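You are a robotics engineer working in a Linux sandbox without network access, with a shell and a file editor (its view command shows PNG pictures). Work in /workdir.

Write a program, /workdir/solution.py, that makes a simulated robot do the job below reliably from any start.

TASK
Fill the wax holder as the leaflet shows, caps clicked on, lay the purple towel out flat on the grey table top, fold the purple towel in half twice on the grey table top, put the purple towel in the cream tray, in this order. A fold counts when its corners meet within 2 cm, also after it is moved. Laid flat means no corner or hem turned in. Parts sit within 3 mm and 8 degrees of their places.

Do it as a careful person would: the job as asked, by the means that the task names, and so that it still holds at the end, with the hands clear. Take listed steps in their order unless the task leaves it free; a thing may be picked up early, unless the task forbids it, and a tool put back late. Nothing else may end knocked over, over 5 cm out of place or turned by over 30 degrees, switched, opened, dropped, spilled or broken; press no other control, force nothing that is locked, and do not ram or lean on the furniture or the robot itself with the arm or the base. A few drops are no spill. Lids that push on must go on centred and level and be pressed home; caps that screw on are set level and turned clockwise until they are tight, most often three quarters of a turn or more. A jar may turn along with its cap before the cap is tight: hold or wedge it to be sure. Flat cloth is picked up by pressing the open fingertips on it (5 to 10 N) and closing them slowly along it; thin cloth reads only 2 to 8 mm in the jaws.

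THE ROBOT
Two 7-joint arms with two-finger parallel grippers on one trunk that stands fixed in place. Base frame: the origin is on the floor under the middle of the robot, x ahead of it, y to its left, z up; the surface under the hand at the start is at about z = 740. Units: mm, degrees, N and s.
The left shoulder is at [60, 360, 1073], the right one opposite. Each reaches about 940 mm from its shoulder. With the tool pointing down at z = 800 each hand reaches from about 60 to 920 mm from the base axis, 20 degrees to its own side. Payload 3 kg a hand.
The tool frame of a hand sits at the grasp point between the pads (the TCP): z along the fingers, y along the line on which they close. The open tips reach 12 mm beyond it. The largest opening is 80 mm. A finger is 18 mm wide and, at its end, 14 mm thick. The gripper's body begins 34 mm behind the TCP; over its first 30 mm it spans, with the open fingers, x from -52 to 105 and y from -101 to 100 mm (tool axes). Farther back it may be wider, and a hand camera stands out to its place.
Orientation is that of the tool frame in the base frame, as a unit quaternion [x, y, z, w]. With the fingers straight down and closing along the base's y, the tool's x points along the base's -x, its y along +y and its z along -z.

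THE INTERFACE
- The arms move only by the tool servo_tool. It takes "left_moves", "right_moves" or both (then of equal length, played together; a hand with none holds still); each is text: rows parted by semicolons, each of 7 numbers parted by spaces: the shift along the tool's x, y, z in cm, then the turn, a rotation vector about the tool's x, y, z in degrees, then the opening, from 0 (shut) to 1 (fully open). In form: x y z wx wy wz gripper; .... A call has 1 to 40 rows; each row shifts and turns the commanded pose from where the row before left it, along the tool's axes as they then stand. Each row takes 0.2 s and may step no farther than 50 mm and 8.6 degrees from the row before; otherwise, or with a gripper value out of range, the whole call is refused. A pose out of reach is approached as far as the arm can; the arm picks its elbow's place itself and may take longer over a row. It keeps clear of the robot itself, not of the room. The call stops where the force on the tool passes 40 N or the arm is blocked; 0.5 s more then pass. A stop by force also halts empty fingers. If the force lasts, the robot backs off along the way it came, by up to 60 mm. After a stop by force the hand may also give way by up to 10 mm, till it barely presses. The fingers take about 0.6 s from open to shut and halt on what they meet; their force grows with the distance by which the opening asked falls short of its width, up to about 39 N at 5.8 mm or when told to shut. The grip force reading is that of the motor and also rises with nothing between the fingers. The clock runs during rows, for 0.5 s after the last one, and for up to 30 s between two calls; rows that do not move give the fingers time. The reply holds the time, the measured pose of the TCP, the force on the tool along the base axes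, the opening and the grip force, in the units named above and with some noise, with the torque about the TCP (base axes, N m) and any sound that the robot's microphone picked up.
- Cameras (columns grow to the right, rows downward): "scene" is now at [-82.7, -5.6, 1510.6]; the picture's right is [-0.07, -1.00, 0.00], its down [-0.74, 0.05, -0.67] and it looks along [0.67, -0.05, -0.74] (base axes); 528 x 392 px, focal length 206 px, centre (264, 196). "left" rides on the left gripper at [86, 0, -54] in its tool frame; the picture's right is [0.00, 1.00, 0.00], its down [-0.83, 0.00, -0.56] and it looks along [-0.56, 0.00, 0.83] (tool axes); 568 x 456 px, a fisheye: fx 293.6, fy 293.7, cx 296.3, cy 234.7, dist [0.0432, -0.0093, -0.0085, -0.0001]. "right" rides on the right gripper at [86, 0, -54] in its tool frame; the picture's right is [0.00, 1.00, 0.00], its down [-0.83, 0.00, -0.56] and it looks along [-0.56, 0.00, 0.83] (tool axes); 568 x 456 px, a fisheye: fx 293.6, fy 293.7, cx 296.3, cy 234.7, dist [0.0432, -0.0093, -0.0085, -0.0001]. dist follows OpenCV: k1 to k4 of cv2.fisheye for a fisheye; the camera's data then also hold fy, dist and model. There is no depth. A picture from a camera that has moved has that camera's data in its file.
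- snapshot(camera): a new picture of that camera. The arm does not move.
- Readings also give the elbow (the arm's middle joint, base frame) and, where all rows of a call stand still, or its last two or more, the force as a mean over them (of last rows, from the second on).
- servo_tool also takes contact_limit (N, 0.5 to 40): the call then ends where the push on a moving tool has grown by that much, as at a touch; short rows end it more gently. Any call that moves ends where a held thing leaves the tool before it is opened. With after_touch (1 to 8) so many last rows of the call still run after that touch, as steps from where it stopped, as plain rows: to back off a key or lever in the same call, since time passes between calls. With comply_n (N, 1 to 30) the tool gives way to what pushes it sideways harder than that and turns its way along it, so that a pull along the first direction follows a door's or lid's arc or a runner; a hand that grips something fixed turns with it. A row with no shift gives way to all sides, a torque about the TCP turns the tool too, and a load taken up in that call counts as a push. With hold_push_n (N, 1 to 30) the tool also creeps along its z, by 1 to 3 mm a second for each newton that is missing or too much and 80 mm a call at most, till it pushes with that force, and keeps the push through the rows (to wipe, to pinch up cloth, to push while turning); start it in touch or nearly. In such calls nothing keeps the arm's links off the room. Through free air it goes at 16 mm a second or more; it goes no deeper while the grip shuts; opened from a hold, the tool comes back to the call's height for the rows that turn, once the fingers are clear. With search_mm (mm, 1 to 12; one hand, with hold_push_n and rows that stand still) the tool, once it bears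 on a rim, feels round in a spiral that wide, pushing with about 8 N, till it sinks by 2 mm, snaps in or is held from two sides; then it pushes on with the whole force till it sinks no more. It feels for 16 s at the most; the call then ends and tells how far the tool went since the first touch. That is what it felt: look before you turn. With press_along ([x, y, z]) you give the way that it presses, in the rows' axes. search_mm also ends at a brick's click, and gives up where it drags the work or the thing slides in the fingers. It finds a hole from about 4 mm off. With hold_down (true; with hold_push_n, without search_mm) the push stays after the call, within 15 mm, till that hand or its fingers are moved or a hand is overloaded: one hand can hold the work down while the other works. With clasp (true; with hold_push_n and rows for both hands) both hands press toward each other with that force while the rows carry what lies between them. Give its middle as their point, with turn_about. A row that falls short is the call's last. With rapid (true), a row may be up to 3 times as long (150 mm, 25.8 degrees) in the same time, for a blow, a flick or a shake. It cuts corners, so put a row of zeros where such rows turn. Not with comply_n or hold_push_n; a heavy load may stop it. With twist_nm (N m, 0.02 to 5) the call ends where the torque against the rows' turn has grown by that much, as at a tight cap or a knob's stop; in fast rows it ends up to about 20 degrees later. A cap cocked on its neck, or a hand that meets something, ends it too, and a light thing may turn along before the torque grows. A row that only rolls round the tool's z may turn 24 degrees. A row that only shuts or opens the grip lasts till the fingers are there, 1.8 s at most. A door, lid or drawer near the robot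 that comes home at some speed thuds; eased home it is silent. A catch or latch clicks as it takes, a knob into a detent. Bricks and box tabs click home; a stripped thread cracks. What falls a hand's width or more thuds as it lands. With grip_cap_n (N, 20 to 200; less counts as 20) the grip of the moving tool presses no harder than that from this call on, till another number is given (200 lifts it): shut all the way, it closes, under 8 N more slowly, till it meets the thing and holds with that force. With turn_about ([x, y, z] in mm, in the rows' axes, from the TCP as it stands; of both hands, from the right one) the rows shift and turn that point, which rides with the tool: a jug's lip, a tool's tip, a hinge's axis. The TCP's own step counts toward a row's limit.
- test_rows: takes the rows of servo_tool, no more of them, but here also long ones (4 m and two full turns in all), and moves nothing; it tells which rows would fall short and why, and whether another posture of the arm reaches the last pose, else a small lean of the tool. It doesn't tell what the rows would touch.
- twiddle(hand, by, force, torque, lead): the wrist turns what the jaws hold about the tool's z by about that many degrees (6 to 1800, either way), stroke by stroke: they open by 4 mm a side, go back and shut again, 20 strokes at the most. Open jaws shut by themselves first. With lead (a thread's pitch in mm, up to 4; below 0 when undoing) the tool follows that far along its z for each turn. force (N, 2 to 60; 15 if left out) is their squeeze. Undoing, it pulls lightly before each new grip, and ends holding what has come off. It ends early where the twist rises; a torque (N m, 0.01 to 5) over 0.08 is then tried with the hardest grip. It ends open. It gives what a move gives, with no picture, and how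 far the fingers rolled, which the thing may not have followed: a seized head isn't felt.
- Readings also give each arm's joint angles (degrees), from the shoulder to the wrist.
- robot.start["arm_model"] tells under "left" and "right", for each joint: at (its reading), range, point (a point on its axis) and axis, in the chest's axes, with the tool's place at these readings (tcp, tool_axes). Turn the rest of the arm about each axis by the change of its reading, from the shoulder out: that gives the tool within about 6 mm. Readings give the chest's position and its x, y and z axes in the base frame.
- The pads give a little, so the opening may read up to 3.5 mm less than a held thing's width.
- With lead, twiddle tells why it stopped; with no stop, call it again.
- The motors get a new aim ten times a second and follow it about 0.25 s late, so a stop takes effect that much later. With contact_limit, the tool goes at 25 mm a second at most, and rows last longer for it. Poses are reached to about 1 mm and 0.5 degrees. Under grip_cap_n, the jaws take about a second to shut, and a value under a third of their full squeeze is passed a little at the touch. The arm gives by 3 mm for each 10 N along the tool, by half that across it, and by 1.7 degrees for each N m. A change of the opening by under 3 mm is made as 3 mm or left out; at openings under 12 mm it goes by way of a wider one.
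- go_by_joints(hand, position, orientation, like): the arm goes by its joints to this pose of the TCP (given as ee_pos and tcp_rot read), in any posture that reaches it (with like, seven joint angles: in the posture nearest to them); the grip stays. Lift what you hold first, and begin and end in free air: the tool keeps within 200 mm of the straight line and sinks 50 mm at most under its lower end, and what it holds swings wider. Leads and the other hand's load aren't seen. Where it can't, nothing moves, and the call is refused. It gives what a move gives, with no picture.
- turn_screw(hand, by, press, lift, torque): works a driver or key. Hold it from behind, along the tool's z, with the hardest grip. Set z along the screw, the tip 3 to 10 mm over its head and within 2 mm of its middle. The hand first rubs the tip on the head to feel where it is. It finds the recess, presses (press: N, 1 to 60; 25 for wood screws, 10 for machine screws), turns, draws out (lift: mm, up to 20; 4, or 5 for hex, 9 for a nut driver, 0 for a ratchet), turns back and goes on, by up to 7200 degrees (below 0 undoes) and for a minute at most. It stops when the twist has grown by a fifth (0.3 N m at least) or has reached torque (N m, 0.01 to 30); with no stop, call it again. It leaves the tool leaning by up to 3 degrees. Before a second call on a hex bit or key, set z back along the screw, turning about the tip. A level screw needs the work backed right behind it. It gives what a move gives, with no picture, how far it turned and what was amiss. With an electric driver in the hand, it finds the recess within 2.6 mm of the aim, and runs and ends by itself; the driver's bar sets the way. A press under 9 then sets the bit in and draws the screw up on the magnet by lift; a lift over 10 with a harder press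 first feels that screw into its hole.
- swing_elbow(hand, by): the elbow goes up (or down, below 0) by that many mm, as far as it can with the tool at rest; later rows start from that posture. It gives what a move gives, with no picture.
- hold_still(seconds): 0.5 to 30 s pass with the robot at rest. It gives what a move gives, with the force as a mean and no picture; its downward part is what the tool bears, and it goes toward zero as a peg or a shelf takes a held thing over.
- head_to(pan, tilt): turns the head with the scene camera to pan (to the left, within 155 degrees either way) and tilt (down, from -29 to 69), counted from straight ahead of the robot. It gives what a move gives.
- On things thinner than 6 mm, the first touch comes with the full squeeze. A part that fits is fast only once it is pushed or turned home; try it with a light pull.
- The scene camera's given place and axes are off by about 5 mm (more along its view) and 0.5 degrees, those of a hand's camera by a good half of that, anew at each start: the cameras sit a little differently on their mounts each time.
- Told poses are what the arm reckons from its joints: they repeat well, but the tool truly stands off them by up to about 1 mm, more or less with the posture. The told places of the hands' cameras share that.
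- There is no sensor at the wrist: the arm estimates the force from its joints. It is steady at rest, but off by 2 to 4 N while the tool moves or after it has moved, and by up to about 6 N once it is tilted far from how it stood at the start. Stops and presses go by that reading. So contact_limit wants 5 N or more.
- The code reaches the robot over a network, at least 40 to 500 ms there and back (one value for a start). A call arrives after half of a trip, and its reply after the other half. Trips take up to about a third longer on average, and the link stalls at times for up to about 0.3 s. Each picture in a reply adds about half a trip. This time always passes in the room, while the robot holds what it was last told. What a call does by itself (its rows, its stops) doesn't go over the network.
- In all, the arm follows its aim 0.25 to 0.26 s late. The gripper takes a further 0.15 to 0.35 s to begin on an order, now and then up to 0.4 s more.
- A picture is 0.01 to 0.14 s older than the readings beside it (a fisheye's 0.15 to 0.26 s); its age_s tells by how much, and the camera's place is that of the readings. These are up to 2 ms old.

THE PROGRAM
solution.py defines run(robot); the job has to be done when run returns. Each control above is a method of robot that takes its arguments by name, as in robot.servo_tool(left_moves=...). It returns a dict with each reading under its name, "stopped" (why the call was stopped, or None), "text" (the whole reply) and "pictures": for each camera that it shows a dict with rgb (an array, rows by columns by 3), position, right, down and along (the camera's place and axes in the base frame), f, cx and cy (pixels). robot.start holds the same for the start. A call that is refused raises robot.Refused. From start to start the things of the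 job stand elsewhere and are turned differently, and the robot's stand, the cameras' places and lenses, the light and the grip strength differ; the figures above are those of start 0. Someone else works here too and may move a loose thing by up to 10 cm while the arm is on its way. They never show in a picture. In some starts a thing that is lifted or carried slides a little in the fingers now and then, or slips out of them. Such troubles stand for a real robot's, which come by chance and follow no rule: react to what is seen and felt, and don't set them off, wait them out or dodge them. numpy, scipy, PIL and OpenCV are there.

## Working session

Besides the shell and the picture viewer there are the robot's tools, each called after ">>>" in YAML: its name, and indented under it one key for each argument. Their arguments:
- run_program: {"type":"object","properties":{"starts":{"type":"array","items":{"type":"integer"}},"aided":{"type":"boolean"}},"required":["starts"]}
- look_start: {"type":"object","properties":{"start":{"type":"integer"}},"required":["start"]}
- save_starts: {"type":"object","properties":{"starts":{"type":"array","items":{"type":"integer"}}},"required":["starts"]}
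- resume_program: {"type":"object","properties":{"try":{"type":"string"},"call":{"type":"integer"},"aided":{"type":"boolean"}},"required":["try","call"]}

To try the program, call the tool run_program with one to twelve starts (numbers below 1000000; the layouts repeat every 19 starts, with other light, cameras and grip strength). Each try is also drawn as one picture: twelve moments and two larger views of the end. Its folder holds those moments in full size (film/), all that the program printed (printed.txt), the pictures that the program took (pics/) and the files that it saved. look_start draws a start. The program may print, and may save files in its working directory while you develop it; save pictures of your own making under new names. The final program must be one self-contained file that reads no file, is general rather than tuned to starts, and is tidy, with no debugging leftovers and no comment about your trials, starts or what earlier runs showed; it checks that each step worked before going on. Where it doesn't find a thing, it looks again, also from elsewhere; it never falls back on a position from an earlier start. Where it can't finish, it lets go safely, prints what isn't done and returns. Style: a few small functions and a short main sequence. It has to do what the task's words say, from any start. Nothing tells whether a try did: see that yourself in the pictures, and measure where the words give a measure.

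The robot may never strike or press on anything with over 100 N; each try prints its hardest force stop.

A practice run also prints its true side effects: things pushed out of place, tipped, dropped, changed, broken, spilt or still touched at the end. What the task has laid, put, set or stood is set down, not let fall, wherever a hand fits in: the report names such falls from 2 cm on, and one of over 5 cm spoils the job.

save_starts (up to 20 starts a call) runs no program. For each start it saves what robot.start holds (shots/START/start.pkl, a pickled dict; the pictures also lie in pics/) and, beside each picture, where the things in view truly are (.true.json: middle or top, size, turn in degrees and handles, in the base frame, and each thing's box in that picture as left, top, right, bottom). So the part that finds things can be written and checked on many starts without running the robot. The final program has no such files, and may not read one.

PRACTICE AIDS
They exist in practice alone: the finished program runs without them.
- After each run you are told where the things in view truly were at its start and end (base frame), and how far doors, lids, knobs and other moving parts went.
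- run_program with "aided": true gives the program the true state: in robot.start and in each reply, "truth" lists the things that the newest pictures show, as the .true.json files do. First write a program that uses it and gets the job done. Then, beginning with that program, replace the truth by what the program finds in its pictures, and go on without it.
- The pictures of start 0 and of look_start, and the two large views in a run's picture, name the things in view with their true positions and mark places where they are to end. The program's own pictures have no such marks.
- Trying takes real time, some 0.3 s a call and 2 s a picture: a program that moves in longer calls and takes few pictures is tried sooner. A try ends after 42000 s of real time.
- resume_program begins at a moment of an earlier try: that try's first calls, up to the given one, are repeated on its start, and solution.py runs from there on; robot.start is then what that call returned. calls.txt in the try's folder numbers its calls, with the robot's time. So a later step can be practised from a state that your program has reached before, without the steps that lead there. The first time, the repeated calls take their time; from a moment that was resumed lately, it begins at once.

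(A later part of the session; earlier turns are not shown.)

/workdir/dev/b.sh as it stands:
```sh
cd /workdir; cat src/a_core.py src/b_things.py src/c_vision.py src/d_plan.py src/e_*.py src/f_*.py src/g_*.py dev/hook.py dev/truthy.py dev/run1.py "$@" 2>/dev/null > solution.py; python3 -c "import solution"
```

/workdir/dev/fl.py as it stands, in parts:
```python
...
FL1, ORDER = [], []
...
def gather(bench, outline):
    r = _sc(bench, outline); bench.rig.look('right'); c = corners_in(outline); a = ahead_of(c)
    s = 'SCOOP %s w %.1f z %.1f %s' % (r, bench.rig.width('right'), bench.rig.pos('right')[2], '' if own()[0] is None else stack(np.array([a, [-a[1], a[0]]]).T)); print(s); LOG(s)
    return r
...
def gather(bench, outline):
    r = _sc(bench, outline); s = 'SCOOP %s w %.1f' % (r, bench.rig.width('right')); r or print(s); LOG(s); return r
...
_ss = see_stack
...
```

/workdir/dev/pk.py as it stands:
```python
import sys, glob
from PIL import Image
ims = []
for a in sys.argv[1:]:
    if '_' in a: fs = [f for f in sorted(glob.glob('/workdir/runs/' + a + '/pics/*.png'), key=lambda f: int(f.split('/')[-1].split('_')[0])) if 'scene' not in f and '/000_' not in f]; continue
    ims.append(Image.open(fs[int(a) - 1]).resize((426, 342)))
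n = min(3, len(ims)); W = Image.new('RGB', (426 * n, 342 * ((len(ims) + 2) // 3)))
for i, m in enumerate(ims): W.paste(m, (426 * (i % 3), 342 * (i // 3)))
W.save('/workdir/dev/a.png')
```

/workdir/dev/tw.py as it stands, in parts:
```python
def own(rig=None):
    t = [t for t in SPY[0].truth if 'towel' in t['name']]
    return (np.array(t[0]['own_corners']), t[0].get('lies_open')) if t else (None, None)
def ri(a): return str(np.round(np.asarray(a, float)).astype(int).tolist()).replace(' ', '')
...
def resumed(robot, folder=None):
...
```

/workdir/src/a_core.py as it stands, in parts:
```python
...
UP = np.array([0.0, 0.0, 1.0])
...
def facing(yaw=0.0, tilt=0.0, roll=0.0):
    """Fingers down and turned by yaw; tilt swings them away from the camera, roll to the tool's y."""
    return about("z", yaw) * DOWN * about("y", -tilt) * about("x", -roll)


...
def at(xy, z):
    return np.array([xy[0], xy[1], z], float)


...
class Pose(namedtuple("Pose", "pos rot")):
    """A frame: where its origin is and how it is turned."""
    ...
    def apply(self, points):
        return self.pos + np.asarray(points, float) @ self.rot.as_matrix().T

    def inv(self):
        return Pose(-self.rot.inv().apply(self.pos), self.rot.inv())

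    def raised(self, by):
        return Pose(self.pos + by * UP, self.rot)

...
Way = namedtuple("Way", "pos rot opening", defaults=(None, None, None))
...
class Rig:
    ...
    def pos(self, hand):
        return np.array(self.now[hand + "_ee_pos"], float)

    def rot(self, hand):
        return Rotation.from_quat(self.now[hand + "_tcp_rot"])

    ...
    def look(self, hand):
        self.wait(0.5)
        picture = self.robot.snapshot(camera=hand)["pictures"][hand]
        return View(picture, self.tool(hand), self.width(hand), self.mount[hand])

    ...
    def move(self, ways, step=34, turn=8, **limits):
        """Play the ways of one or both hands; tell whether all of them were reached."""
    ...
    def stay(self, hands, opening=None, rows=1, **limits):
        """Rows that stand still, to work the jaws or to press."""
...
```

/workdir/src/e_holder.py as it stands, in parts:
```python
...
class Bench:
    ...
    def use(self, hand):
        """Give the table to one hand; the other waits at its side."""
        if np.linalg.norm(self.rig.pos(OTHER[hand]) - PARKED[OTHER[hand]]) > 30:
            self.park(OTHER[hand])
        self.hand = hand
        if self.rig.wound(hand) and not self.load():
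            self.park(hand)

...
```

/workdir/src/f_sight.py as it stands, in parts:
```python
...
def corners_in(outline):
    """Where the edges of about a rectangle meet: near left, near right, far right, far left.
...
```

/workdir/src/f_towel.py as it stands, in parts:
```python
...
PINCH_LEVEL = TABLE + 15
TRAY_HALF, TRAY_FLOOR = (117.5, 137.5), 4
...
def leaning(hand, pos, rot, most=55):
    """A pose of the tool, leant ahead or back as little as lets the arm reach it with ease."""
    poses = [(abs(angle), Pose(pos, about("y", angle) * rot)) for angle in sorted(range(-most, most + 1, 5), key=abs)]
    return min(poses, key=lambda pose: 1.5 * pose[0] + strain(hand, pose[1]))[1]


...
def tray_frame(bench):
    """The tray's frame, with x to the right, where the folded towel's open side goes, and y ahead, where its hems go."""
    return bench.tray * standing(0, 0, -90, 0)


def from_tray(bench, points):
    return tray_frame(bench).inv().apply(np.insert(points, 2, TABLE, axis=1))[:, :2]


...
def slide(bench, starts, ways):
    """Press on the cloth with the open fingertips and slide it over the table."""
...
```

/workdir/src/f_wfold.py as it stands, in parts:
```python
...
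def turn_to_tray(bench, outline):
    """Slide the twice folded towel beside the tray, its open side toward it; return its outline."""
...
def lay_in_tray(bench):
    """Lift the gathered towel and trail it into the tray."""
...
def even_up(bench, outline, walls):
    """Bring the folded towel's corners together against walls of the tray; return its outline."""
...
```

View /workdir/dev/a.png

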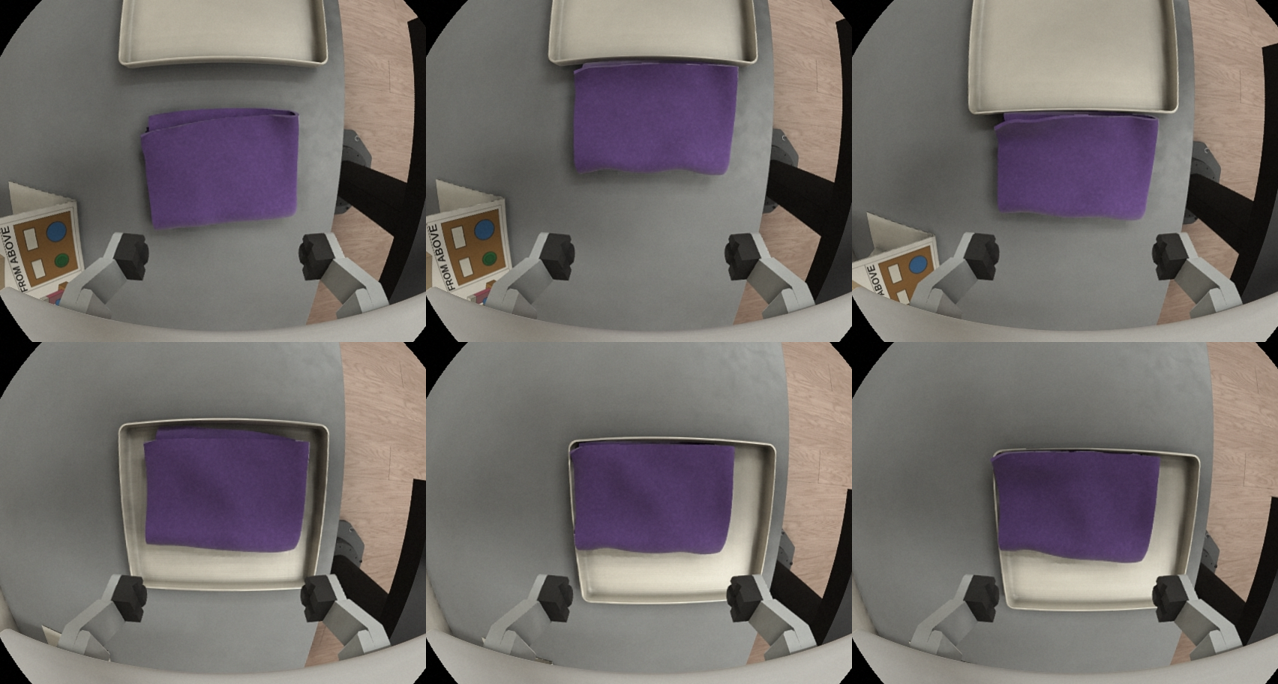

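```bash
cd /workdir && ls -t dev/x*.py | head -30; grep -l -i "pat\b\|def pat\|tamp" dev/x*.py; for f in dev/x25.py dev/x24.py dev/x23.py; do echo "--- $f"; cat $f; done; cat dev/lg.sh
```

```text
dev/x26.py
dev/x25.py
dev/x24.py
dev/x21.py
dev/x20.py
dev/x23.py
dev/x22.py
dev/x18.py
dev/x19.py
dev/x17.py
dev/x16.py
dev/x15.py
dev/x14.py
dev/x12.py
dev/x13.py
dev/x5.py
dev/x11.py
dev/x10.py
dev/x9.py
dev/x8.py
dev/x7.py
dev/x6.py
dev/x4.py
dev/x3.py
dev/x2.py
dev/x1.py
dev/x17.py
--- dev/x25.py
def show(bench):
    _ss(bench); t = own()[0]; p = tray_frame(bench).inv().apply(t); p = p[np.argsort(p[:, 2])]
    print(ri(p), 'gap %.0f' % max(np.linalg.norm((a - b)[:2]) for a in p for b in p))
def stroke(bench, by, n=3, x0=55, y0=88, op=20):
    rig, frame = bench.rig, tray_frame(bench)
    start = leaning("right", frame.apply([x0, y0, 30]), frame.rot * facing(180), 30)
    rig.move({'right': [Way(*start.raised(100), op), Way(*start.raised(25))]})
    rig.move({'right': [Way(*start)]}, step=5, contact_limit=5); z = rig.pos('right')[2]
    rig.stay(['right'], rows=4, hold_push_n=n)
    rig.move({'right': [Way(rig.pos('right') + frame.rot.apply([*by, 0]))]}, step=3, hold_push_n=n)
    rig.move({'right': [Way(rig.pos('right') + 80 * UP)]}, step=10)
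_pta = put_towel_away
def put_towel_away(bench):
    _pta(bench); show(bench); stroke(bench, (14, -3), 2); show(bench)
--- dev/x24.py
def show(bench):
    _ss(bench); t = own()[0]; p = tray_frame(bench).inv().apply(t); p = p[np.argsort(p[:, 2])]
    print(ri(p), 'gap %.0f' % max(np.linalg.norm((a - b)[:2]) for a in p for b in p))
def stroke(bench, by, n=3, x0=55, y0=88, op=20):
    rig, frame = bench.rig, tray_frame(bench)
    start = leaning("right", frame.apply([x0, y0, 30]), frame.rot * facing(180), 30)
    rig.move({'right': [Way(*start.raised(100), op), Way(*start.raised(25))]})
    rig.move({'right': [Way(*start)]}, step=5, contact_limit=5); z = rig.pos('right')[2]
    rig.stay(['right'], rows=4, hold_push_n=n)
    rig.move({'right': [Way(rig.pos('right') + frame.rot.apply([*by, 0]))]}, step=3, hold_push_n=n)
    print('stroke', by, n, z, rig.pos('right')[2], rig.now['right_contact_force'], 'tilt %.0f' % start.tilt())
    rig.move({'right': [Way(rig.pos('right') + 80 * UP)]}, step=10)
def run(robot):
    bench = resumed(robot); bench.towel = bench.tray.pos[:2] + [35, -40]; show(bench)
    stroke(bench, (12, 0)); show(bench)
    stroke(bench, (10, -5)); show(bench)
    stroke(bench, (10, 0)); show(bench)
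    square_up(bench, _ss(bench), 0, TRAY_HALF[0] - 3); show(bench)
--- dev/x23.py
trace('find_open_end', lambda a, r: ps(a[1].pose), True); trace('shove', loud=True)
_pu = pick_up
def pick_up(bench, part):
    print(' pick', part.kind.name, ps(part.pose), 'call', SPY[0].n); _pu(bench, part)
_survey = survey
def survey(bench, thorough=False, calibrate=False):
    import glob
    if calibrate:
        for f in sorted(glob.glob('../102_start338/d0[0-2]*.pkl')): d = pickle.load(open(f, 'rb')); bench.rig.mount[d[0]][:] = d[6]
        for p in bench.parts[:4]: p.placed = True
        bench.holder = standing(488, 533, 6)
    _survey(bench, thorough)
def calibrate_right(bench): pass
# usage: lg.sh run from to
awk -v a=$2 -v b=$3 '/^[0-9]+ /{n=$1} n>=a && n<=b' /workdir/runs/$1/log.txt | grep -v "snapshot\|hold_still\|^  hem\|# look" | sed 's/ j\[[^]]*\]//g; s/servo_tool //; s/: the force on the tool changed.*//; s/\.[0-9]//g' | cut -c1-${W:-170}
```

```bash
cd /workdir && cat dev/x17.py; grep -l "pat" runs/*/printed.txt 2>/dev/null | head -20; for f in $(grep -l "pat" runs/*/printed.txt | head -4); do echo $f; cat $f | cut -c1-200; done
```

```text
def is_folded(o, h): return True
def zs(tag, bench, turn=0):
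    o = overlook(bench, 18); c = corners_in(o); a = about('z', turn).apply(at(ahead_of(c), 0))[:2]
    t = own()[0]; print(tag, stack(np.array([a, [-a[1], a[0]]]).T), 'z', ri(t[ORDER, 2] - 740), ri(sides_of(c)), ri(c.mean(0)), ri(heading(a)), 'call', SPY[0].n); return o
def pat(bench, outline, width, along):
    rig, c = bench.rig, corners_in(outline); f = standing(*c.mean(0), heading(ahead_of(c))); wide = sides_of(c)[::2].max() + 24
    def ways(*stops): return {h: [Way(f.apply([along, s * (w / 2 + 9), z]), f.rot * facing(-90 * s, 9 * (width < 150)), 44) for w, z in stops] for h, s in SIDE.items()}
    print('  ', rig.move(ways((wide, 90), (wide, 45))), rig.move(ways((wide, 14.5)), step=5, contact_limit=6), rig.move(ways((width, 14.5)), step=3), ri(rig.pos('left') - rig.pos('right')))
    rig.look('left'); rig.look('right')
    rig.move(ways((wide, 15), (wide, 90)), step=12)
def run(robot):
    bench = resumed(robot); rig = bench.rig; bench.towel = (rig.pos('left') + rig.pos('right'))[:2] / 2
    try:
        o = fold(bench, overlook(bench, 10), SECOND_FOLD._replace(length=326, aside=12))
        pat(bench, o, 170, 25); o = zs('pat lateral', bench)
        c = corners_in(o); start = Pose(at(c.mean(0), PINCH_LEVEL + 14), facing(heading(ahead_of(c)))); bench.use('right'); bench.towel = np.array([560., -10])
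        slide(bench, {'right': start}, {'right': [Way(bench.towel, facing(95)), Way(bench.towel, facing(90))]}); o = zs('spun', bench, 90)
        for w in (110, 98):
            pat(bench, o, w, -56); o = zs('pat along', bench, 90)
    except Surprise as e: print(repr(e))
runs/029_start103/printed.txt
runs/030_start103/printed.txt
runs/032_start100/printed.txt
runs/037_start147/printed.txt
runs/038_start147/printed.txt
runs/040_start147/printed.txt
runs/041_start147/printed.txt
runs/042_start147/printed.txt
runs/043_start147/printed.txt
runs/049_start178/printed.txt
runs/057_start192/printed.txt
runs/079_start229/printed.txt
runs/079_start240/printed.txt
runs/079_start242/printed.txt
runs/091_start171/printed.txt
runs/092_start171/printed.txt
runs/103_start338/printed.txt
runs/111_start350/printed.txt
runs/029_start103/printed.txt
Traceback (most recent call last):
  File "solution.py", line 345, in run
    leaf = leaflet_pts(TRUTH['waxing leaflet'][0]); say(rig, 'leaflet', TRUTH['waxing leaflet'][0]['centre'], TRUTH['waxing leaflet'][0]['yaw'])
                       ~~~~~^^^^^^^^^^^^^^^^^^
KeyError: 'waxing leaflet'
runs/030_start103/printed.txt
Traceback (most recent call last):
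  File "solution.py", line 372, in run
    leaf = leaflet_pts(TRUTH['waxing leaflet'][0])
                       ~~~~~^^^^^^^^^^^^^^^^^^
KeyError: 'waxing leaflet'
runs/032_start100/printed.txt
Traceback (most recent call last):
  File "solution.py", line 1052, in run
    try: fill_holder(bench)
         ~~~~~~~~~~~^^^^^^^
  File "solution.py", line 951, in fill_holder
    survey(bench, calibrate=True)
    ~~~~~~^^^^^^^^^^^^^^^^^^^^^^^
  File "solution.py", line 730, in survey
    views = [bench.look_from(*station) for station in stations]
             ~~~~~~~~~~~~~~~^^^^^^^^^^
  File "solution.py", line 722, in look_from
    return self.rig.look("left")
           ~~~~~~~~~~~~~^^^^^^^^
  File "solution.py", line 1044, in look
    v = _look(self, hand); SPY[0].k = getattr(SPY[0], 'k', 0) + 1
                                      ~~~~~~~~~~~~~~~~~~~~~~~~^~~
TypeError: unsupported operand type(s) for +: 'function' and 'int'
runs/037_start147/printed.txt
OVER d004 seen [[558,-4],[614,-93],[771,-73],[791,66]] sides [106,158,141,243] area 0.239 own [[611,-94,743],[719,-42,744],[796,65,756],[555,-4,745]] open 0.26
Traceback (most recent call last):
  File "solution.py", line 1448, in run
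    lay_flat(bench)
    ~~~~~~~~^^^^^^^
  File "solution.py", line 1338, in lay_flat
    take_corner(bench, second)
    ~~~~~~~~~~~^^^^^^^^^^^^^^^
  File "solution.py", line 1396, in g
    try: r = f(*a, **k)
             ~^^^^^^^^^
  File "solution.py", line 1276, in take_corner
    raise Surprise("the hand did not arrive")
<run_path>.Surprise: the hand did not arrive
```

```bash
cd /workdir && W=140 sh dev/lg.sh 116_start421 350 433
```

```text
   # OVER d078 seen [[602,77],[600,-136],[753,-139],[760,71]] sides [213,153,210,158] area 067 own [[734,68,743],[738,67,770],[764,62,746],[
   #  is_folded True [213,153,210,158] 067
   # F2 w[4, 7] pre far[13,-3] near[17,2] | L259 seen[14,4] mid[12,-6] end[-10,-28] moved[1,1] | ib,it,ot [[12,-1],[30,-4],[4,-1]] max 31
353 {} | l n20 [479,519,1058] F[0,-2,-0] w80/0 t638 []
354 go_by_joints {'hand': 'left', 'position': [479, 519, 1058], 'like': [0, 0, 0, 130, 0, 55, 0], 'orientation': [0009999955000303748, 09999
355 {} | r n20 [663,-380,1060] F[1,-0,-2] w80/0 t644 []
358 {} | r n20 [624,-330,1060] F[2,1,-2] w80/0 t650 []
361 {} | r n15 [678,-31,789] F[-0,1,-2] w80/0 t656 []
362 {'contact_limit': 6} | r n5 [678,-31,771] F[1,-1,0] w80/0 t658 ["stopped in row 5 (right hand)
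363 {'hold_push_n': 4} | r n4 [678,-31,770] F[-0,-1,5] w80/0 t659 []
364 {'hold_push_n': 4} | r n21 [614,-76,767] F[2,3,3] w80/0 t664 []
   # REL d080 [('[614,-77,767]', 80)]
365 {} | r n9 [613,-78,848] F[1,0,-4] w80/0 t666 []
366 {} | r n21 [615,-77,960] F[0,1,-3] w80/0 t671 []
   #  turn_t ib,it,ot [[13,-1],[26,-3],[0,-3]] max 26 z5,6,28 [-347,-105][-174,103]
369 {} | r n7 [622,26,790] F[-0,1,-1] w80/0 t675 []
370 {'contact_limit': 6} | r n8 [622,25,754] F[0,-0,-2] w80/0 t677 []
371 {'contact_limit': 10} | r n22 [622,-80,754] F[1,2,-3] w80/0 t682 []
372 {} | r n4 [623,-56,756] F[0,0,-2] w80/0 t684 []
373 {} | r n7 [622,-55,850] F[0,0,-4] w80/0 t686 []
374 {} | r n10 [615,-78,959] F[-2,1,-1] w80/0 t688 []
   #  square ib,it,ot [[6,-2],[11,-6],[-2,-4]] max 13 z5,6,34 [-274,-120][-121,100]
377 {} | r n7 [664,-154,795] F[1,0,-2] w19/0 t692 []
378 {'contact_limit': 5} | r n6 [664,-155,770] F[0,0,2] w19/0 t694 []
379 {'hold_push_n': 2} | r n4 [664,-155,770] F[0,0,2] w19/0 t695 []
380 {'hold_push_n': 2} | r n4 [663,-165,769] F[1,4,-0] w19/0 t697 []
381 {} | r n8 [662,-165,848] F[0,-0,-1] w19/0 t699 []
382 {} | r n10 [606,-141,959] F[1,1,-3] w80/0 t702 []
   #  still_ ib,it,ot [[1,-3],[6,-7],[-7,-7]] max 13 z5,5,47 [-273,-121][-119,103]
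   #  is_folded True [149,208,138,204] 045
385 {} | r n4 [670,-168,896] F[1,1,-2] w80/0 t705 []
388 {} | r n4 [672,-166,785] F[0,0,-4] w80/0 t708 []
389 {'contact_limit': 10} | r n6 [672,-166,761] F[0,0,3] w80/0 t710 []
390 {'hold_push_n': 9} | r n4 [672,-166,760] F[-0,0,7] w80/0 t711 []
391 {'hold_push_n': 9} | r n16 [642,-164,763] F[-1,-0,11] w12/38 t716 []
392 {} | r n1 [642,-164,763] F[-1,-0,11] w12/37 t717 []
   # SCOOP True w 12
393 {} | r n39 [620,-375,834] F[-0,2,-2] w11/34 t725 []
394 {} | r n9 [719,-374,776] F[0,0,-3] w11/34 t728 []
395 {'hold_push_n': 5} | r n4 [720,-374,772] F[-0,1,6] w11/34 t729 []
396 {'hold_push_n': 5} | r n18 [685,-374,768] F[3,0,5] w79/0 t733 []
397 {} | r n6 [683,-375,853] F[0,1,-3] w80/0 t735 []
398 {} | r n10 [614,-335,960] F[1,1,-1] w80/0 t738 []
   #  still_ ib,it,ot [[-3,12],[13,6],[-6,0]] max 20 z4,0,32 [-51,-104][105,105]
   #  is_folded True [151,204,153,202] 056
401 {} | r n16 [496,-369,790] F[2,0,-2] w60/0 t743 []
402 {'contact_limit': 6} | r n7 [497,-370,759] F[1,1,-1] w60/0 t745 []
403 {'contact_limit': 10} | r n12 [555,-370,759] F[-0,0,-2] w60/0 t748 []
404 {} | r n4 [532,-370,760] F[1,1,-1] w60/0 t750 []
405 {} | r n6 [530,-370,849] F[2,0,-2] w60/0 t752 []
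406 {} | r n21 [616,-362,960] F[0,1,-2] w80/0 t757 []
   #  square ib,it,ot [[-4,5],[13,2],[-9,4]] max 22 z2,3,37 [-55,-64][108,142]
409 {} | r n7 [662,-266,789] F[1,2,-4] w80/0 t761 []
410 {'contact_limit': 6} | r n7 [661,-266,758] F[0,1,0] w80/0 t763 []
411 {'contact_limit': 10} | r n10 [662,-312,759] F[0,3,-2] w80/0 t765 []
412 {} | r n4 [662,-288,760] F[0,-1,-3] w80/0 t767 []
413 {} | r n6 [662,-287,848] F[1,0,-3] w80/0 t769 []
414 {} | r n10 [654,-361,960] F[1,0,-1] w80/0 t771 []
   #  square ib,it,ot [[-4,5],[6,1],[-7,1]] max 13 z2,0,38 [-35,-74][113,139]
417 {} | r n6 [702,-388,795] F[-2,0,1] w20/0 t775 []
418 {'contact_limit': 5} | r n6 [702,-388,786] F[3,2,-4] w20/0 t776 ["stopped in row 4 (right hand)
419 {'hold_push_n': 2} | r n4 [702,-388,778] F[0,0,-2] w20/0 t778 []
420 {'hold_push_n': 2} | r n4 [701,-399,773] F[1,3,1] w20/0 t779 []
421 {} | r n8 [701,-399,852] F[0,1,-4] w20/0 t781 []
422 {} | r n3 [703,-389,795] F[0,4,-1] w20/0 t783 []
423 {'contact_limit': 5} | r n6 [703,-388,773] F[1,1,0] w20/0 t785 ["stopped in row 6 (right hand)
424 {'hold_push_n': 2} | r n4 [703,-388,771] F[-0,0,3] w20/0 t786 []
425 {'hold_push_n': 2} | r n4 [702,-398,772] F[1,4,1] w20/0 t788 []
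426 {} | r n8 [701,-399,850] F[-0,-0,-2] w20/0 t790 []
427 {} | r n10 [649,-374,959] F[2,-1,-0] w79/0 t793 []
   #  still_ ib,it,ot [[-3,5],[6,1],[-9,-1]] max 15 z2,0,44 [-30,-78][121,138]
   #  is_folded True [146,203,137,200] 039
430 {} | l n5 [479,520,1059] F[0,-2,-0] w80/0 t796 []
431 go_by_joints {'hand': 'left', 'position': [479, 520, 1059], 'like': [0, 0, 0, 130, 0, 55, 0], 'orientation': [0009999955000303748, 09999
432 {} | r n20 [479,-520,1059] F[2,0,-3] w79/0 t801 []
433 go_by_joints {'hand': 'right', 'position': [479, -520, 1059], 'like': [0, 0, 0, 130, 0, 55, 0], 'orientation': [-000999998500003375, 099
```

```bash
cd /workdir && cat > dev/x27.py <<'EOF'
def show(bench, tag=''):
    o = _ss(bench); t = own()[0]
    if t is None: return o
    if not ORDER: ORDER[:] = list(np.argsort(t[:, 2]))
    p = tray_frame(bench).inv().apply(t[ORDER])
    print(tag, ri(p), 'gap %.0f 3d %.0f' % (max(np.linalg.norm((a - b)[:2]) for a in p for b in p), max(np.linalg.norm(a - b) for a in p for b in p))); return o
def pat(bench, outline, off=(22, 22), n=5, op=0, by=(0, 0)):
    rig, frame = bench.rig, tray_frame(bench)
    spot = frame.apply(at(from_tray(bench, outline).max(0) - off, 22))
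    start = leaning("right", spot, frame.rot * facing(180), 30)
    rig.move({"right": [Way(*start.raised(100), op), Way(*start.raised(45))]})
    rig.move({"right": [Way(*start)]}, step=5, contact_limit=5)
    rig.stay(["right"], rows=5, hold_push_n=n); z = rig.pos('right')[2]
    if any(by): rig.move({"right": [Way(rig.pos("right") + frame.rot.apply([*by, 0]))]}, step=3, hold_push_n=n)
    rig.move({"right": [Way(rig.pos("right") + 80 * UP)]}, step=10)
    return show(bench, 'pat z%.0f' % z)
def side(bench):
    f = tray_frame(bench); c = own()[0].mean(0)
    bench.rig.move({'right': [Way(at(c, 900) + [0, -50, 0], facing(-90, -10), 80), Way(at(c, 800) + [0, -50, 0])]}); bench.rig.look('right')
    bench.rig.move({'right': [Way(at(c, 930) + [0, -50, 0])]})
def centre(bench, outline, by):
    f = tray_frame(bench)
    start = Pose(at(corners_in(outline).mean(0), PINCH_LEVEL + 18), f.rot * facing(180))
    slide(bench, {"right": start}, {"right": [Way(start.pos + f.rot.apply([*by, 0]), start.rot)]})
    return show(bench, 'centre')
def run(robot):
    bench = resumed(robot); bench.use('right'); bench.towel = np.array([680., -30]); o = show(bench)
    o = even_up(bench, turn_to_tray(bench, o), [(0, -TRAY_HALF[0])]); side(bench)
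    o = pat(bench, o)
    gather(bench, o); lay_in_tray(bench); o = show(bench)
    o = even_up(bench, o, [(axis, TRAY_HALF[axis] - 3) for axis in (1, 0)]); show(bench); side(bench)
    o = centre(bench, o, (-30, -25)); side(bench)
    o = pat(bench, o); side(bench)
EOF
sh dev/b.sh dev/tw.py dev/fl.py dev/x27.py
```

```text
(no output)
```

>>> resume_program:
  try: "116_start421"
  call: 360
  aided: true

```text
start 421: the program ran to its end; ended at 893 s after 113 calls; force stops 0; side effects: none; picture: runs/117_start421/film.png
truly, at the start (base frame, mm): wooden holder middle [683.0, 332.0, 757.0], turned 180.0 degrees; yellow wax cartridge middle [648.0, 213.0, 800.0], turned 64.0 degrees; pink wax cartridge middle [575.0, 416.0, 800.0], turned 74.0 degrees; green oil bottle middle [639.0, 540.0, 788.0], turned -2.0 degrees; blue talc shaker middle [744.0, 202.0, 780.0], turned -41.0 degrees; cartridge cap middle [826.0, 214.0, 753.0], turned -140.0 degrees; cartridge cap middle [563.0, 168.0, 753.0], turned -81.0 degrees; talc cap middle [824.0, 387.0, 748.0], turned 146.0 degrees; purple towel middle [628.0, -24.0, 770.0], its own corners [[558.0, -80.0, 743.0], [665.0, -28.0, 744.0], [741.0, 82.0, 754.0], [500.0, 17.0, 744.0]], 27% lying open; grey table top top [810.0, 0.0, 740.0], turned -90.0 degrees; cream tray inside top [615.0, -335.0, 744.0], turned -90.0 degrees; cream tray middle [615.0, -335.0, 754.0], turned -90.0 degrees
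truly, at the end (base frame, mm): wooden holder middle [684.0, 332.0, 757.0], turned 180.0 degrees; yellow wax cartridge middle [721.0, 300.0, 806.0], turned -180.0 degrees; pink wax cartridge middle [649.0, 300.0, 806.0], turned -180.0 degrees; green oil bottle middle [719.0, 358.0, 794.0], turned -67.0 degrees; blue talc shaker middle [649.0, 359.0, 786.0], turned 109.0 degrees; cartridge cap middle [721.0, 300.0, 859.0], turned 0.0 degrees; cartridge cap middle [649.0, 300.0, 859.0], turned 0.0 degrees; talc cap middle [649.0, 359.0, 825.0], turned 132.0 degrees; purple towel middle [624.0, -359.0, 758.0], its own corners [[702.0, -428.0, 747.0], [718.0, -427.0, 767.0], [714.0, -450.0, 750.0], [716.0, -433.0, 747.0]], 27% lying open; grey table top top [810.0, 0.0, 740.0], turned -90.0 degrees; cream tray inside top [614.0, -342.0, 744.0], turned -91.0 degrees; cream tray middle [614.0, -342.0, 754.0], turned -91.0 degrees
 [[-403,120,3],[-397,150,6],[-401,132,7],[-402,124,30]] gap 31 3d 36
 turn_t ib,it,ot [[27,-4],[13,-2],[1,-4]] max 27 z6,5,28 [-347,-105][-175,105]
 square ib,it,ot [[10,-7],[5,-3],[-2,-4]] max 12 z6,5,36 [-270,-120][-120,99]
 still_ ib,it,ot [[4,-6],[-1,-2],[-12,-6]] max 16 z5,5,50 [-269,-120][-119,102]
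pat z766 [[-123,91,3],[-113,82,3],[-120,88,11],[-126,90,31]] gap 15 3d 32
 gather at call 38
 [[81,87,7],[99,103,12],[84,101,9],[79,101,27]] gap 24 3d 25
 square ib,it,ot [[18,14],[3,14],[-3,15]] max 23 z5,1,19 [-53,-68][112,140]
 square ib,it,ot [[10,14],[3,14],[-3,15]] max 17 z1,1,22 [-33,-76][117,139]
 still_ ib,it,ot [[5,15],[0,14],[-2,14]] max 16 z0,3,40 [-30,-75][121,139]
 [[115,114,8],[120,129,7],[115,128,10],[113,128,47]] gap 16 3d 41
centre [[92,88,7],[112,100,8],[97,102,8],[91,102,29]] gap 23 3d 30
pat z768 [[93,88,7],[115,100,10],[98,102,7],[92,104,27]] gap 25 3d 29
```

```bash
cd /workdir && grep -c "look d" runs/117_start421/log.txt; python3 dev/pk.py 117_start421 5 6 13 14 15 17
```

```text
17
```

View /workdir/dev/a.png

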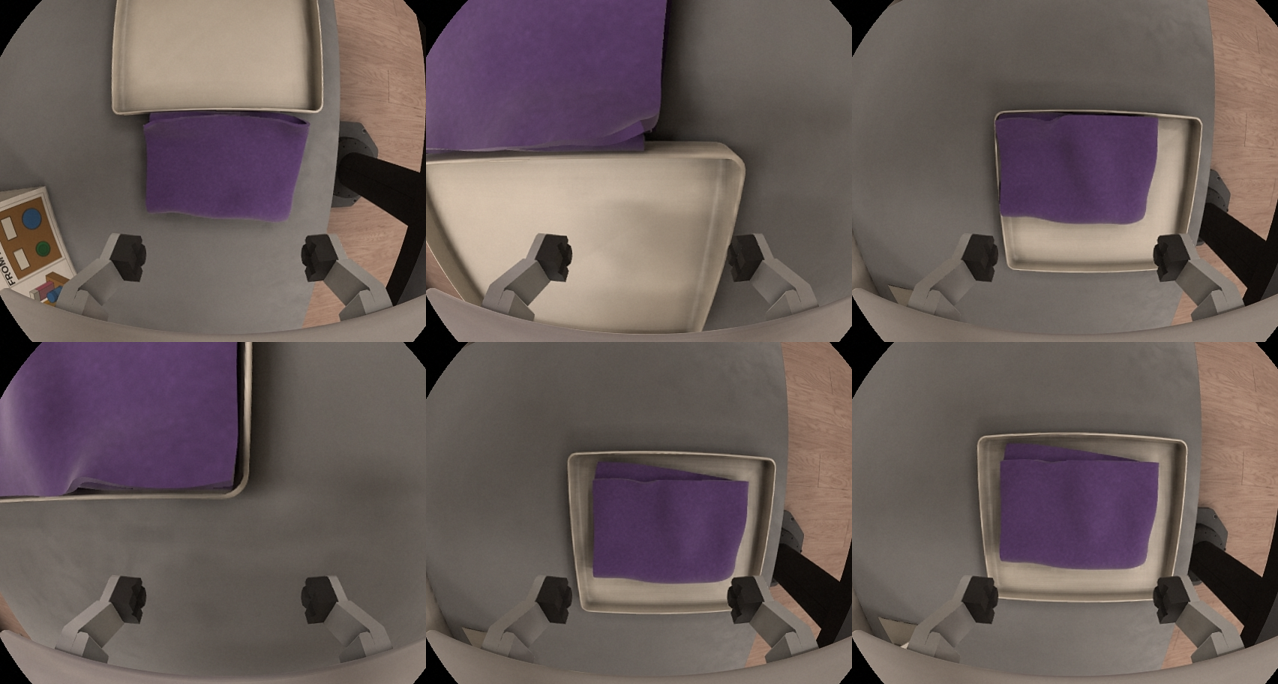

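```bash
cd /workdir && W=170 sh dev/lg.sh 116_start420 735 770; grep -h "^74[0-9] " runs/116_start420/log.txt | cut -c1-400; grep -H "^F1" runs/1[01][0-9]_*/printed.txt | sed 's/runs.//; s/.printed.txt//' | awk '{print}' | cut -c1-200 | tail -75
```

```text
735 go_by_joints {'hand': 'left', 'position': [479, 519, 1060], 'like': [0, 0, 0, 130, 0, 55, 0], 'orientation': [0, 0999990000015001, 0009999990000015002, 00099999900000
736 {} | r n20 [440,-380,1060] F[2,0,3] w79/0 t1433 []
739 {} | r n21 [399,-330,1059] F[2,-0,3] w79/0 t1440 []
742 {} | r n15 [495,-43,789] F[0,0,4] w79/0 t1445 []
743 {'contact_limit': 6} | r n5 [496,-44,770] F[0,0,8] w79/0 t1447 []
744 {'hold_push_n': 4} | r n4 [496,-44,772] F[1,1,5] w79/0 t1448 []
745 {'hold_push_n': 4} | r n19 [364,-127,771] F[-0,1,0] w79/0 t1453 []
   # REL d156 [('[364,-128,771]', 79)]
746 {} | r n9 [364,-127,855] F[3,-0,0] w79/0 t1455 []
747 {} | r n21 [365,-127,959] F[0,0,3] w79/0 t1460 []
   #  turn_t ib,it,ot [[15,-5],[30,-5],[11,-6]] max 30 z6,16,15 [-451,-24][-196,201]
750 {} | r n10 [464,80,789] F[0,0,3] w79/0 t1465 []
751 {'contact_limit': 6} | r n7 [466,78,754] F[2,0,4] w79/0 t1467 []
752 {'contact_limit': 10} | r n39 [467,-115,754] F[1,1,3] w79/0 t1475 []
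753 {'contact_limit': 10} | r n4 [465,-130,755] F[2,1,2] w79/0 t1477 []
754 {} | r n4 [466,-106,755] F[-0,-2,3] w79/0 t1478 []
755 {} | r n7 [465,-106,850] F[-1,1,1] w79/0 t1481 []
756 {} | r n10 [458,-63,959] F[0,-0,3] w79/0 t1483 []
   #  square ib,it,ot [[12,-9],[27,-15],[2,-10]] max 31 z6,18,15 [-324,-43][-100,198]
759 {} | r n8 [512,-225,795] F[1,1,4] w19/0 t1487 []
760 {'contact_limit': 5} | r n6 [512,-226,770] F[0,0,3] w19/0 t1489 []
761 {'hold_push_n': 2} | r n4 [512,-226,770] F[0,0,2] w19/0 t1491 []
762 {'hold_push_n': 2} | r n4 [509,-238,771] F[0,3,3] w19/0 t1492 []
763 {} | r n8 [510,-238,852] F[-2,0,0] w19/0 t1495 []
764 {} | r n10 [443,-176,960] F[0,0,2] w80/0 t1498 []
   #  still_ ib,it,ot [[12,-9],[27,-15],[2,-11]] max 31 z6,17,12 [-323,-43][-111,196]
   #  is_folded True [139,202,150,198] 036
767 {} | r n7 [512,-161,894] F[0,0,2] w80/0 t1502 []
770 {} | r n4 [516,-155,784] F[-0,-0,5] w80/0 t1505 []
740 hold_still {'seconds': 0.5} t1441.4 []
741 snapshot {'camera': 'right'} tNone 
742 servo_tool {} | r n15 [495.0,-43.5,789.1] F[0.4,0.7,4.4] w79.8/0.0 j[10,31,23,128,-28,26,8] t1445.6 []
743 servo_tool {'contact_limit': 6} | r n5 [496.2,-44.4,770.4] F[0.8,0.4,8.2] w79.8/0.2 j[11,33,22,126,-29,25,8] t1447.3 []
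744 servo_tool {'hold_push_n': 4} | r n4 [496.2,-44.9,772.5] F[1.0,1.9,5.3] w79.8/0.2 j[11,33,22,126,-29,25,8] t1448.8 []
745 servo_tool {'hold_push_n': 4} | r n19 [364.5,-127.6,771.0] F[-0.2,1.9,0.7] w79.8/0.0 j[23,18,9,156,-21,6,53] t1453.3 []
746 servo_tool {} | r n9 [364.5,-127.8,855.4] F[3.3,-0.7,0.6] w79.8/0.1 j[13,-1,24,160,2,21,36] t1455.9 []
747 servo_tool {} | r n21 [365.1,-127.1,959.5] F[0.9,0.6,3.4] w79.8/0.2 j[22,-12,21,147,-12,58,-40] t1460.8 []
748 hold_still {'seconds': 0.5} t1462.0 []
749 snapshot {'camera': 'right'} tNone 
110_start353:F1 w[3.1, 2.7] | l L396 seen[3,0] end[-27,-43] moved[1,-2] err[-3,-16] | r L398 seen[-1,-2] end[-27,16] moved[-5,1] err[-10,-13]
110_start355:F1 w[4.7, 4.7] | l L380 seen[3,1] end[-40,-42] moved[-8,-1] err[1,-12] | r L381 seen[2,0] end[-36,17] moved[-2,2] err[-3,-11]
110_start358:F1 w[4.2, 4.3] | l L381 seen[1,-1] end[-42,-44] moved[3,-2] err[-1,-14] | r L380 seen[2,-1] end[-38,16] moved[-3,0] err[-5,-11]
110_start359:F1 w[4.6, 4.8] | l L378 seen[3,0] end[-42,-43] moved[-5,0] err[0,-15] | r L380 seen[2,-1] end[-36,17] moved[-2,3] err[-2,-14]
110_start360:F1 w[4.1, 4.3] | l L380 seen[1,1] end[-42,-44] moved[-8,-2] err[-1,-13] | r L380 seen[4,-1] end[-35,17] moved[-4,1] err[-2,-12]
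110_start360:F1 w[3.9, 2.8] | l L397 seen[3,-2] end[-27,-45] moved[-2,-1] err[-9,-17] | r L397 seen[1,0] end[-24,17] moved[-4,2] err[-7,-13]
112_start362:F1 w[2.9, 4.6] | l L397 seen[-1,0] end[-30,-43] moved[-2,0] err[-10,-14] | r L381 seen[1,0] end[-41,18] moved[-4,1] err[-8,-10]
112_start362:F1 w[2.9, 3.2] | l L396 seen[0,2] end[-29,-41] moved[-1,1] err[-6,-14] | r L381 seen[0,-2] end[-42,15] moved[-2,0] err[-6,-11]
112_start365:F1 w[3.1, 3.1] | l L386 seen[3,2] end[-32,-42] moved[-3,-1] err[-7,-13] | r L383 seen[5,0] end[-33,18] moved[1,1] err[-6,-10]
112_start365:F1 w[4.7, 5.5] | l L380 seen[3,0] end[-39,-43] moved[-1,-2] err[1,-16] | r L381 seen[2,-1] end[-40,16] moved[-7,-2] err[6,-9]
112_start366:F1 w[4.2, 4.2] | l L382 seen[1,3] end[-41,-41] moved[0,3] err[-2,-18] | r L381 seen[1,1] end[-41,17] moved[-5,3] err[-7,-17]
112_start367:F1 w[4.2, 4.5] | l L378 seen[2,-1] end[-41,-44] moved[-7,0] err[1,-16] | r L379 seen[3,0] end[-39,17] moved[-7,1] err[-3,-15]
112_start368:F1 w[4.2, 4.5] | l L379 seen[3,1] end[-39,-42] moved[-6,0] err[1,-13] | r L378 seen[0,-2] end[-44,17] moved[-3,0] err[-10,-12]
112_start369:F1 w[4.3, 4.3] | l L379 seen[2,1] end[-41,-43] moved[3,0] err[24,-25] | r L379 seen[2,1] end[-42,18] moved[-6,1] err[-11,-14]
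112_start369:F1 w[4.3, 6.2] | l L378 seen[3,0] end[-42,-44] moved[-6,0] err[1,-17] | r L380 seen[0,0] end[-45,18] moved[-4,1] err[-9,-12]
112_start371:F1 w[3.2, 2.8] | l L391 seen[3,-1] end[-27,-44] moved[-5,-1] err[-1,-18] | r L396 seen[7,1] end[-18,18] moved[-2,0] err[-4,-3]
112_start372:F1 w[4.4, 4.6] | l L380 seen[1,1] end[-42,-42] moved[-2,0] err[2,-16] | r L380 seen[0,-1] end[-43,17] moved[-4,0] err[-10,-14]
112_start379:F1 w[4.0, 4.4] | l L379 seen[1,-1] end[-43,-45] moved[-7,3] err[-4,-18] | r L380 seen[2,-1] end[-39,17] moved[-5,2] err[-5,-9]
114_start380:F1 w[3.1, 2.8] | l L388 seen[1,1] end[-31,-43] moved[-5,-1] err[-6,-18] | r L396 seen[6,1] end[-19,18] moved[-1,0] err[-2,-10]
114_start382:F1 w[4.5, 4.6] | l L376 seen[2,0] end[-43,-44] moved[1,-1] err[-5,-14] | r L374 seen[0,-1] end[-47,17] moved[-5,0] err[-12,-12]
114_start383:F1 w[4.2, 4.2] | l L379 seen[2,1] end[-38,-43] moved[-4,1] err[0,-20] | r L380 seen[2,0] end[-39,19] moved[-6,1] err[-4,-13]
114_start388:F1 w[4.3, 2.7] | l L378 seen[2,-1] end[-38,-44] moved[-1,0] err[5,-19] | r L379 seen[1,-1] end[-42,17] moved[-5,-1] err[-7,-12]
114_start389:F1 w[4.3, 4.7] | l L381 seen[2,-1] end[-37,-44] moved[-5,0] err[3,-18] | r L381 seen[3,4] end[-37,21] moved[-3,1] err[-3,-10]
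114_start393:F1 w[7.4, 4.6] | l L381 seen[1,3] end[-39,-41] moved[-1,0] err[-2,-15] | r L380 seen[1,2] end[-41,19] moved[-4,0] err[-5,-10]
114_start394:F1 w[4.5, 4.5] | l L369 seen[4,-2] end[-43,-45] moved[0,0] err[-5,-18] | r L380 seen[1,-1] end[-40,17] moved[-5,0] err[-5,-13]
114_start396:F1 w[5.0, 4.6] | l L381 seen[3,-1] end[-36,-45] moved[-2,0] err[11,-17] | r L380 seen[3,1] end[-37,18] moved[-3,1] err[-5,-11]
114_start401:F1 w[3.8, 2.6] | l L390 seen[4,-2] end[-24,-46] moved[-3,-1] err[-6,-19] | r L389 seen[6,1] end[-24,18] moved[-1,1] err[-8,-10]
114_start401:F1 w[4.1, 4.3] | l L374 seen[4,-1] end[-41,-44] moved[-6,0] err[-4,-16] | r L375 seen[0,1] end[-45,18] moved[-4,1] err[-11,-11]
115_start392:F1 w[4.9, 4.6] | l L377 seen[2,1] end[-40,-44] moved[-7,1] err[2,-13] | r L372 seen[1,0] end[-47,19] moved[-3,3] err[-14,-15]
115_start392:F1 w[3.2, 4.6] | l L393 seen[-1,1] end[-31,-42] moved[-5,3] err[-10,-16] | r L374 seen[2,0] end[-44,17] moved[-1,3] err[-11,-12]
115_start393:F1 w[4.4, 4.8] | l L381 seen[1,1] end[-38,-43] moved[-1,0] err[2,-16] | r L381 seen[1,-1] end[-39,17] moved[-4,0] err[-6,-11]
115_start393:F1 w[4.0, 3.2] | l L397 seen[-1,2] end[-28,-41] moved[-1,-1] err[-10,-9] | r L384 seen[1,1] end[-37,17] moved[-5,0] err[-6,-3]
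115_start402:F1 w[3.0, 4.6] | l L378 seen[2,0] end[-39,-44] moved[-4,1] err[-2,-19] | r L377 seen[0,-1] end[-44,17] moved[-2,0] err[-14,-12]
115_start403:F1 w[4.2, 3.4] | l L387 seen[3,1] end[-29,-42] moved[-5,0] err[-1,-18] | r L398 seen[6,0] end[-17,18] moved[-2,2] err[-1,-14]
115_start403:F1 w[4.6, 4.6] | l L382 seen[1,0] end[-36,-43] moved[-2,0] err[3,-17] | r L380 seen[1,-1] end[-40,16] moved[-4,0] err[-5,-12]
115_start403:F1 w[3.0, 3.8] | l L395 seen[3,0] end[-23,-43] moved[-1,-1] err[-2,-16] | r L398 seen[3,-1] end[-23,16] moved[-4,0] err[-5,-13]
115_start404:F1 w[4.3, 4.6] | l L379 seen[3,1] end[-36,-43] moved[-5,0] err[5,-15] | r L380 seen[2,-1] end[-38,16] moved[-3,0] err[-2,-12]
115_start404:F1 w[4.3, 4.9] | l L381 seen[3,-2] end[-33,-45] moved[-3,-1] err[5,-16] | r L381 seen[1,-3] end[-39,15] moved[-3,0] err[-5,-14]
115_start404:F1 w[4.6, 4.6] | l L380 seen[4,-3] end[-33,-46] moved[-6,1] err[10,-17] | r L377 seen[8,-2] end[-30,15] moved[1,2] err[1,-12]
115_start405:F1 w[2.7, 4.3] | l L394 seen[2,1] end[-24,-43] moved[-1,1] err[-4,-17] | r L381 seen[2,0] end[-39,17] moved[-3,1] err[-4,-14]
115_start405:F1 w[3.4, 2.7] | l L378 seen[4,-3] end[-37,-46] moved[-2,-2] err[6,-26] | r L381 seen[-2,-7] end[-45,10] moved[-6,1] err[-24,-23]
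115_start406:F1 w[4.7, 4.3] | l L376 seen[4,-2] end[-38,-45] moved[11,-2] err[19,-22] | r L377 seen[2,-1] end[-40,17] moved[-6,-2] err[-2,-13]
115_start406:F1 w[6.1, 4.3] | l L380 seen[2,0] end[-37,-42] moved[-5,1] err[3,-17] | r L380 seen[1,-1] end[-40,16] moved[-5,0] err[-4,-14]
115_start406:F1 w[2.9, 2.9] | l L394 seen[3,-1] end[-25,-43] moved[-4,0] err[-2,-16] | r L396 seen[-1,-2] end[-29,17] moved[-3,1] err[-13,-14]
115_start406:F1 w[4.0, 5.8] | l L380 seen[1,2] end[-39,-42] moved[-6,1] err[-1,-19] | r L380 seen[1,0] end[-41,17] moved[-3,1] err[-8,-14]
115_start406:F1 w[4.0, 4.7] | l L380 seen[2,1] end[-36,-43] moved[-7,2] err[3,-19] | r L364 seen[6,-1] end[-46,15] moved[-3,1] err[-10,-14]
115_start407:F1 w[4.3, 4.3] | l L379 seen[2,1] end[-38,-44] moved[-2,0] err[-1,-16] | r L379 seen[-1,-1] end[-45,17] moved[-6,0] err[-10,-16]
115_start407:F1 w[5.1, 4.6] | l L381 seen[1,-2] end[-39,-47] moved[0,-4] err[7,-15] | r L380 seen[-1,-3] end[-44,17] moved[-3,-3] err[-11,-11]
115_start409:F1 w[4.0, 4.3] | l L379 seen[1,0] end[-39,-42] moved[-1,1] err[3,-14] | r L379 seen[0,0] end[-44,18] moved[-5,1] err[-9,-12]
115_start409:F1 w[3.7, 2.8] | l L382 seen[-1,1] end[-40,-43] moved[-1,-2] err[-8,-13] | r L382 seen[-1,0] end[-42,18] moved[-3,0] err[-7,-6]
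115_start409:F1 w[4.3, 3.1] | l L382 seen[3,-2] end[-35,-44] moved[-1,0] err[4,-21] | r L395 seen[0,-1] end[-29,15] moved[-4,-3] err[-14,-14]
115_start409:F1 w[4.0, 4.7] | l L378 seen[5,1] end[-36,-41] moved[3,2] err[3,-18] | r L378 seen[0,-2] end[-43,16] moved[-5,1] err[-8,-13]
115_start409:F1 w[4.7, 4.0] | l L381 seen[1,-1] end[-38,-44] moved[-3,0] err[-1,-19] | r L379 seen[0,-2] end[-42,16] moved[-4,1] err[-7,-15]
115_start410:F1 w[6.5, 4.8] | l L380 seen[1,2] end[-38,-43] moved[-5,0] err[4,-16] | r L380 seen[3,1] end[-37,17] moved[-3,0] err[-4,-13]
115_start413:F1 w[3.2, 3.2] | l L379 seen[3,2] end[-34,-42] moved[0,-1] err[2,-9] | r L381 seen[6,0] end[-32,16] moved[0,0] err[-2,-7]
115_start413:F1 w[4.3, 4.3] | l L380 seen[2,-2] end[-37,-45] moved[-1,-2] err[-2,-17] | r L381 seen[1,-2] end[-39,14] moved[-9,-2] err[-2,-10]
115_start413:F1 w[6.8, 5.0] | l L377 seen[7,2] end[-31,-39] moved[1,1] err[7,-16] | r L381 seen[1,-1] end[-39,17] moved[-2,0] err[-6,-13]
115_start413:F1 w[5.8, 4.7] | l L379 seen[3,0] end[-37,-42] moved[-7,-1] err[9,-17] | r L382 seen[0,-1] end[-40,17] moved[-4,1] err[-4,-13]
116_start414:F1 w[3.8, 3.1] | l L392 seen[1,0] end[-28,-43] moved[-1,1] err[-10,-18] | r L380 seen[2,-2] end[-38,15] moved[0,0] err[-8,-14]
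116_start415:F1 w[4.8, 4.5] | l L378 seen[1,0] end[-40,-45] moved[4,0] err[21,-18] | r L380 seen[4,3] end[-35,20] moved[-4,2] err[0,-12]
116_start415:F1 w[3.0, 4.5] | l L394 seen[1,0] end[-25,-44] moved[-1,1] err[-1,-16] | r L380 seen[2,2] end[-39,19] moved[-4,2] err[-3,-11]
116_start416:F1 w[5.1, 6.2] | l L375 seen[4,1] end[-37,-42] moved[6,-2] err[26,-20] | r L379 seen[2,0] end[-38,17] moved[-7,-2] err[-3,-9]
116_start416:F1 w[4.6, 4.6] | l L377 seen[3,0] end[-38,-44] moved[-3,-2] err[0,-13] | r L380 seen[5,-4] end[-34,14] moved[-5,0] err[3,-13]
116_start417:F1 w[4.3, 4.3] | l L379 seen[3,0] end[-37,-43] moved[-4,0] err[3,-17] | r L380 seen[1,-2] end[-41,16] moved[-1,0] err[-6,-14]
116_start418:F1 w[4.8, 5.1] | l L380 seen[3,-1] end[-36,-44] moved[2,-1] err[30,-25] | r L381 seen[1,0] end[-40,17] moved[-7,-1] err[-6,-14]
116_start418:F1 w[5.7, 4.8] | l L381 seen[2,-3] end[-36,-46] moved[1,0] err[2,-18] | r L379 seen[1,-2] end[-42,15] moved[-5,-1] err[-8,-15]
116_start419:F1 w[4.8, 4.8] | l L376 seen[3,1] end[-39,-43] moved[5,-1] err[23,-21] | r L377 seen[3,1] end[-40,18] moved[-5,0] err[-5,-12]
116_start419:F1 w[4.7, 5.0] | l L378 seen[5,1] end[-33,-42] moved[5,-2] err[31,-22] | r L380 seen[3,1] end[-35,18] moved[-4,-1] err[-1,-10]
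116_start419:F1 w[3.2, 4.8] | l L378 seen[2,-1] end[-39,-44] moved[-5,-2] err[-3,-17] | r L378 seen[1,1] end[-44,18] moved[-4,-1] err[-14,-12]
116_start420:F1 w[3.2, 3.9] | l L375 seen[2,-2] end[-40,-45] moved[0,-1] err[-8,-19] | r L374 seen[2,0] end[-44,17] moved[-4,0] err[-12,-4]
116_start421:F1 w[4.3, 4.3] | l L376 seen[2,1] end[-41,-42] moved[-6,0] err[2,-17] | r L379 seen[3,2] end[-38,18] moved[-4,1] err[-5,-13]
116_start422:F1 w[4.2, 3.4] | l L381 seen[1,0] end[-37,-44] moved[0,-1] err[1,-15] | r L392 seen[8,-2] end[-18,16] moved[-1,1] err[-3,-15]
116_start423:F1 w[3.2, 4.6] | l L390 seen[6,0] end[-21,-43] moved[-7,-2] err[6,-15] | r L381 seen[4,-1] end[-34,16] moved[-1,3] err[-1,-15]
116_start424:F1 w[2.7, 3.1] | l L394 seen[3,1] end[-22,-43] moved[-4,2] err[-3,-18] | r L395 seen[6,-1] end[-19,17] moved[-4,0] err[-1,-10]
116_start425:F1 w[4.1, 4.3] | l L378 seen[3,0] end[-38,-43] moved[-4,-2] err[2,-15] | r L378 seen[0,-2] end[-43,16] moved[-3,0] err[-10,-15]
```

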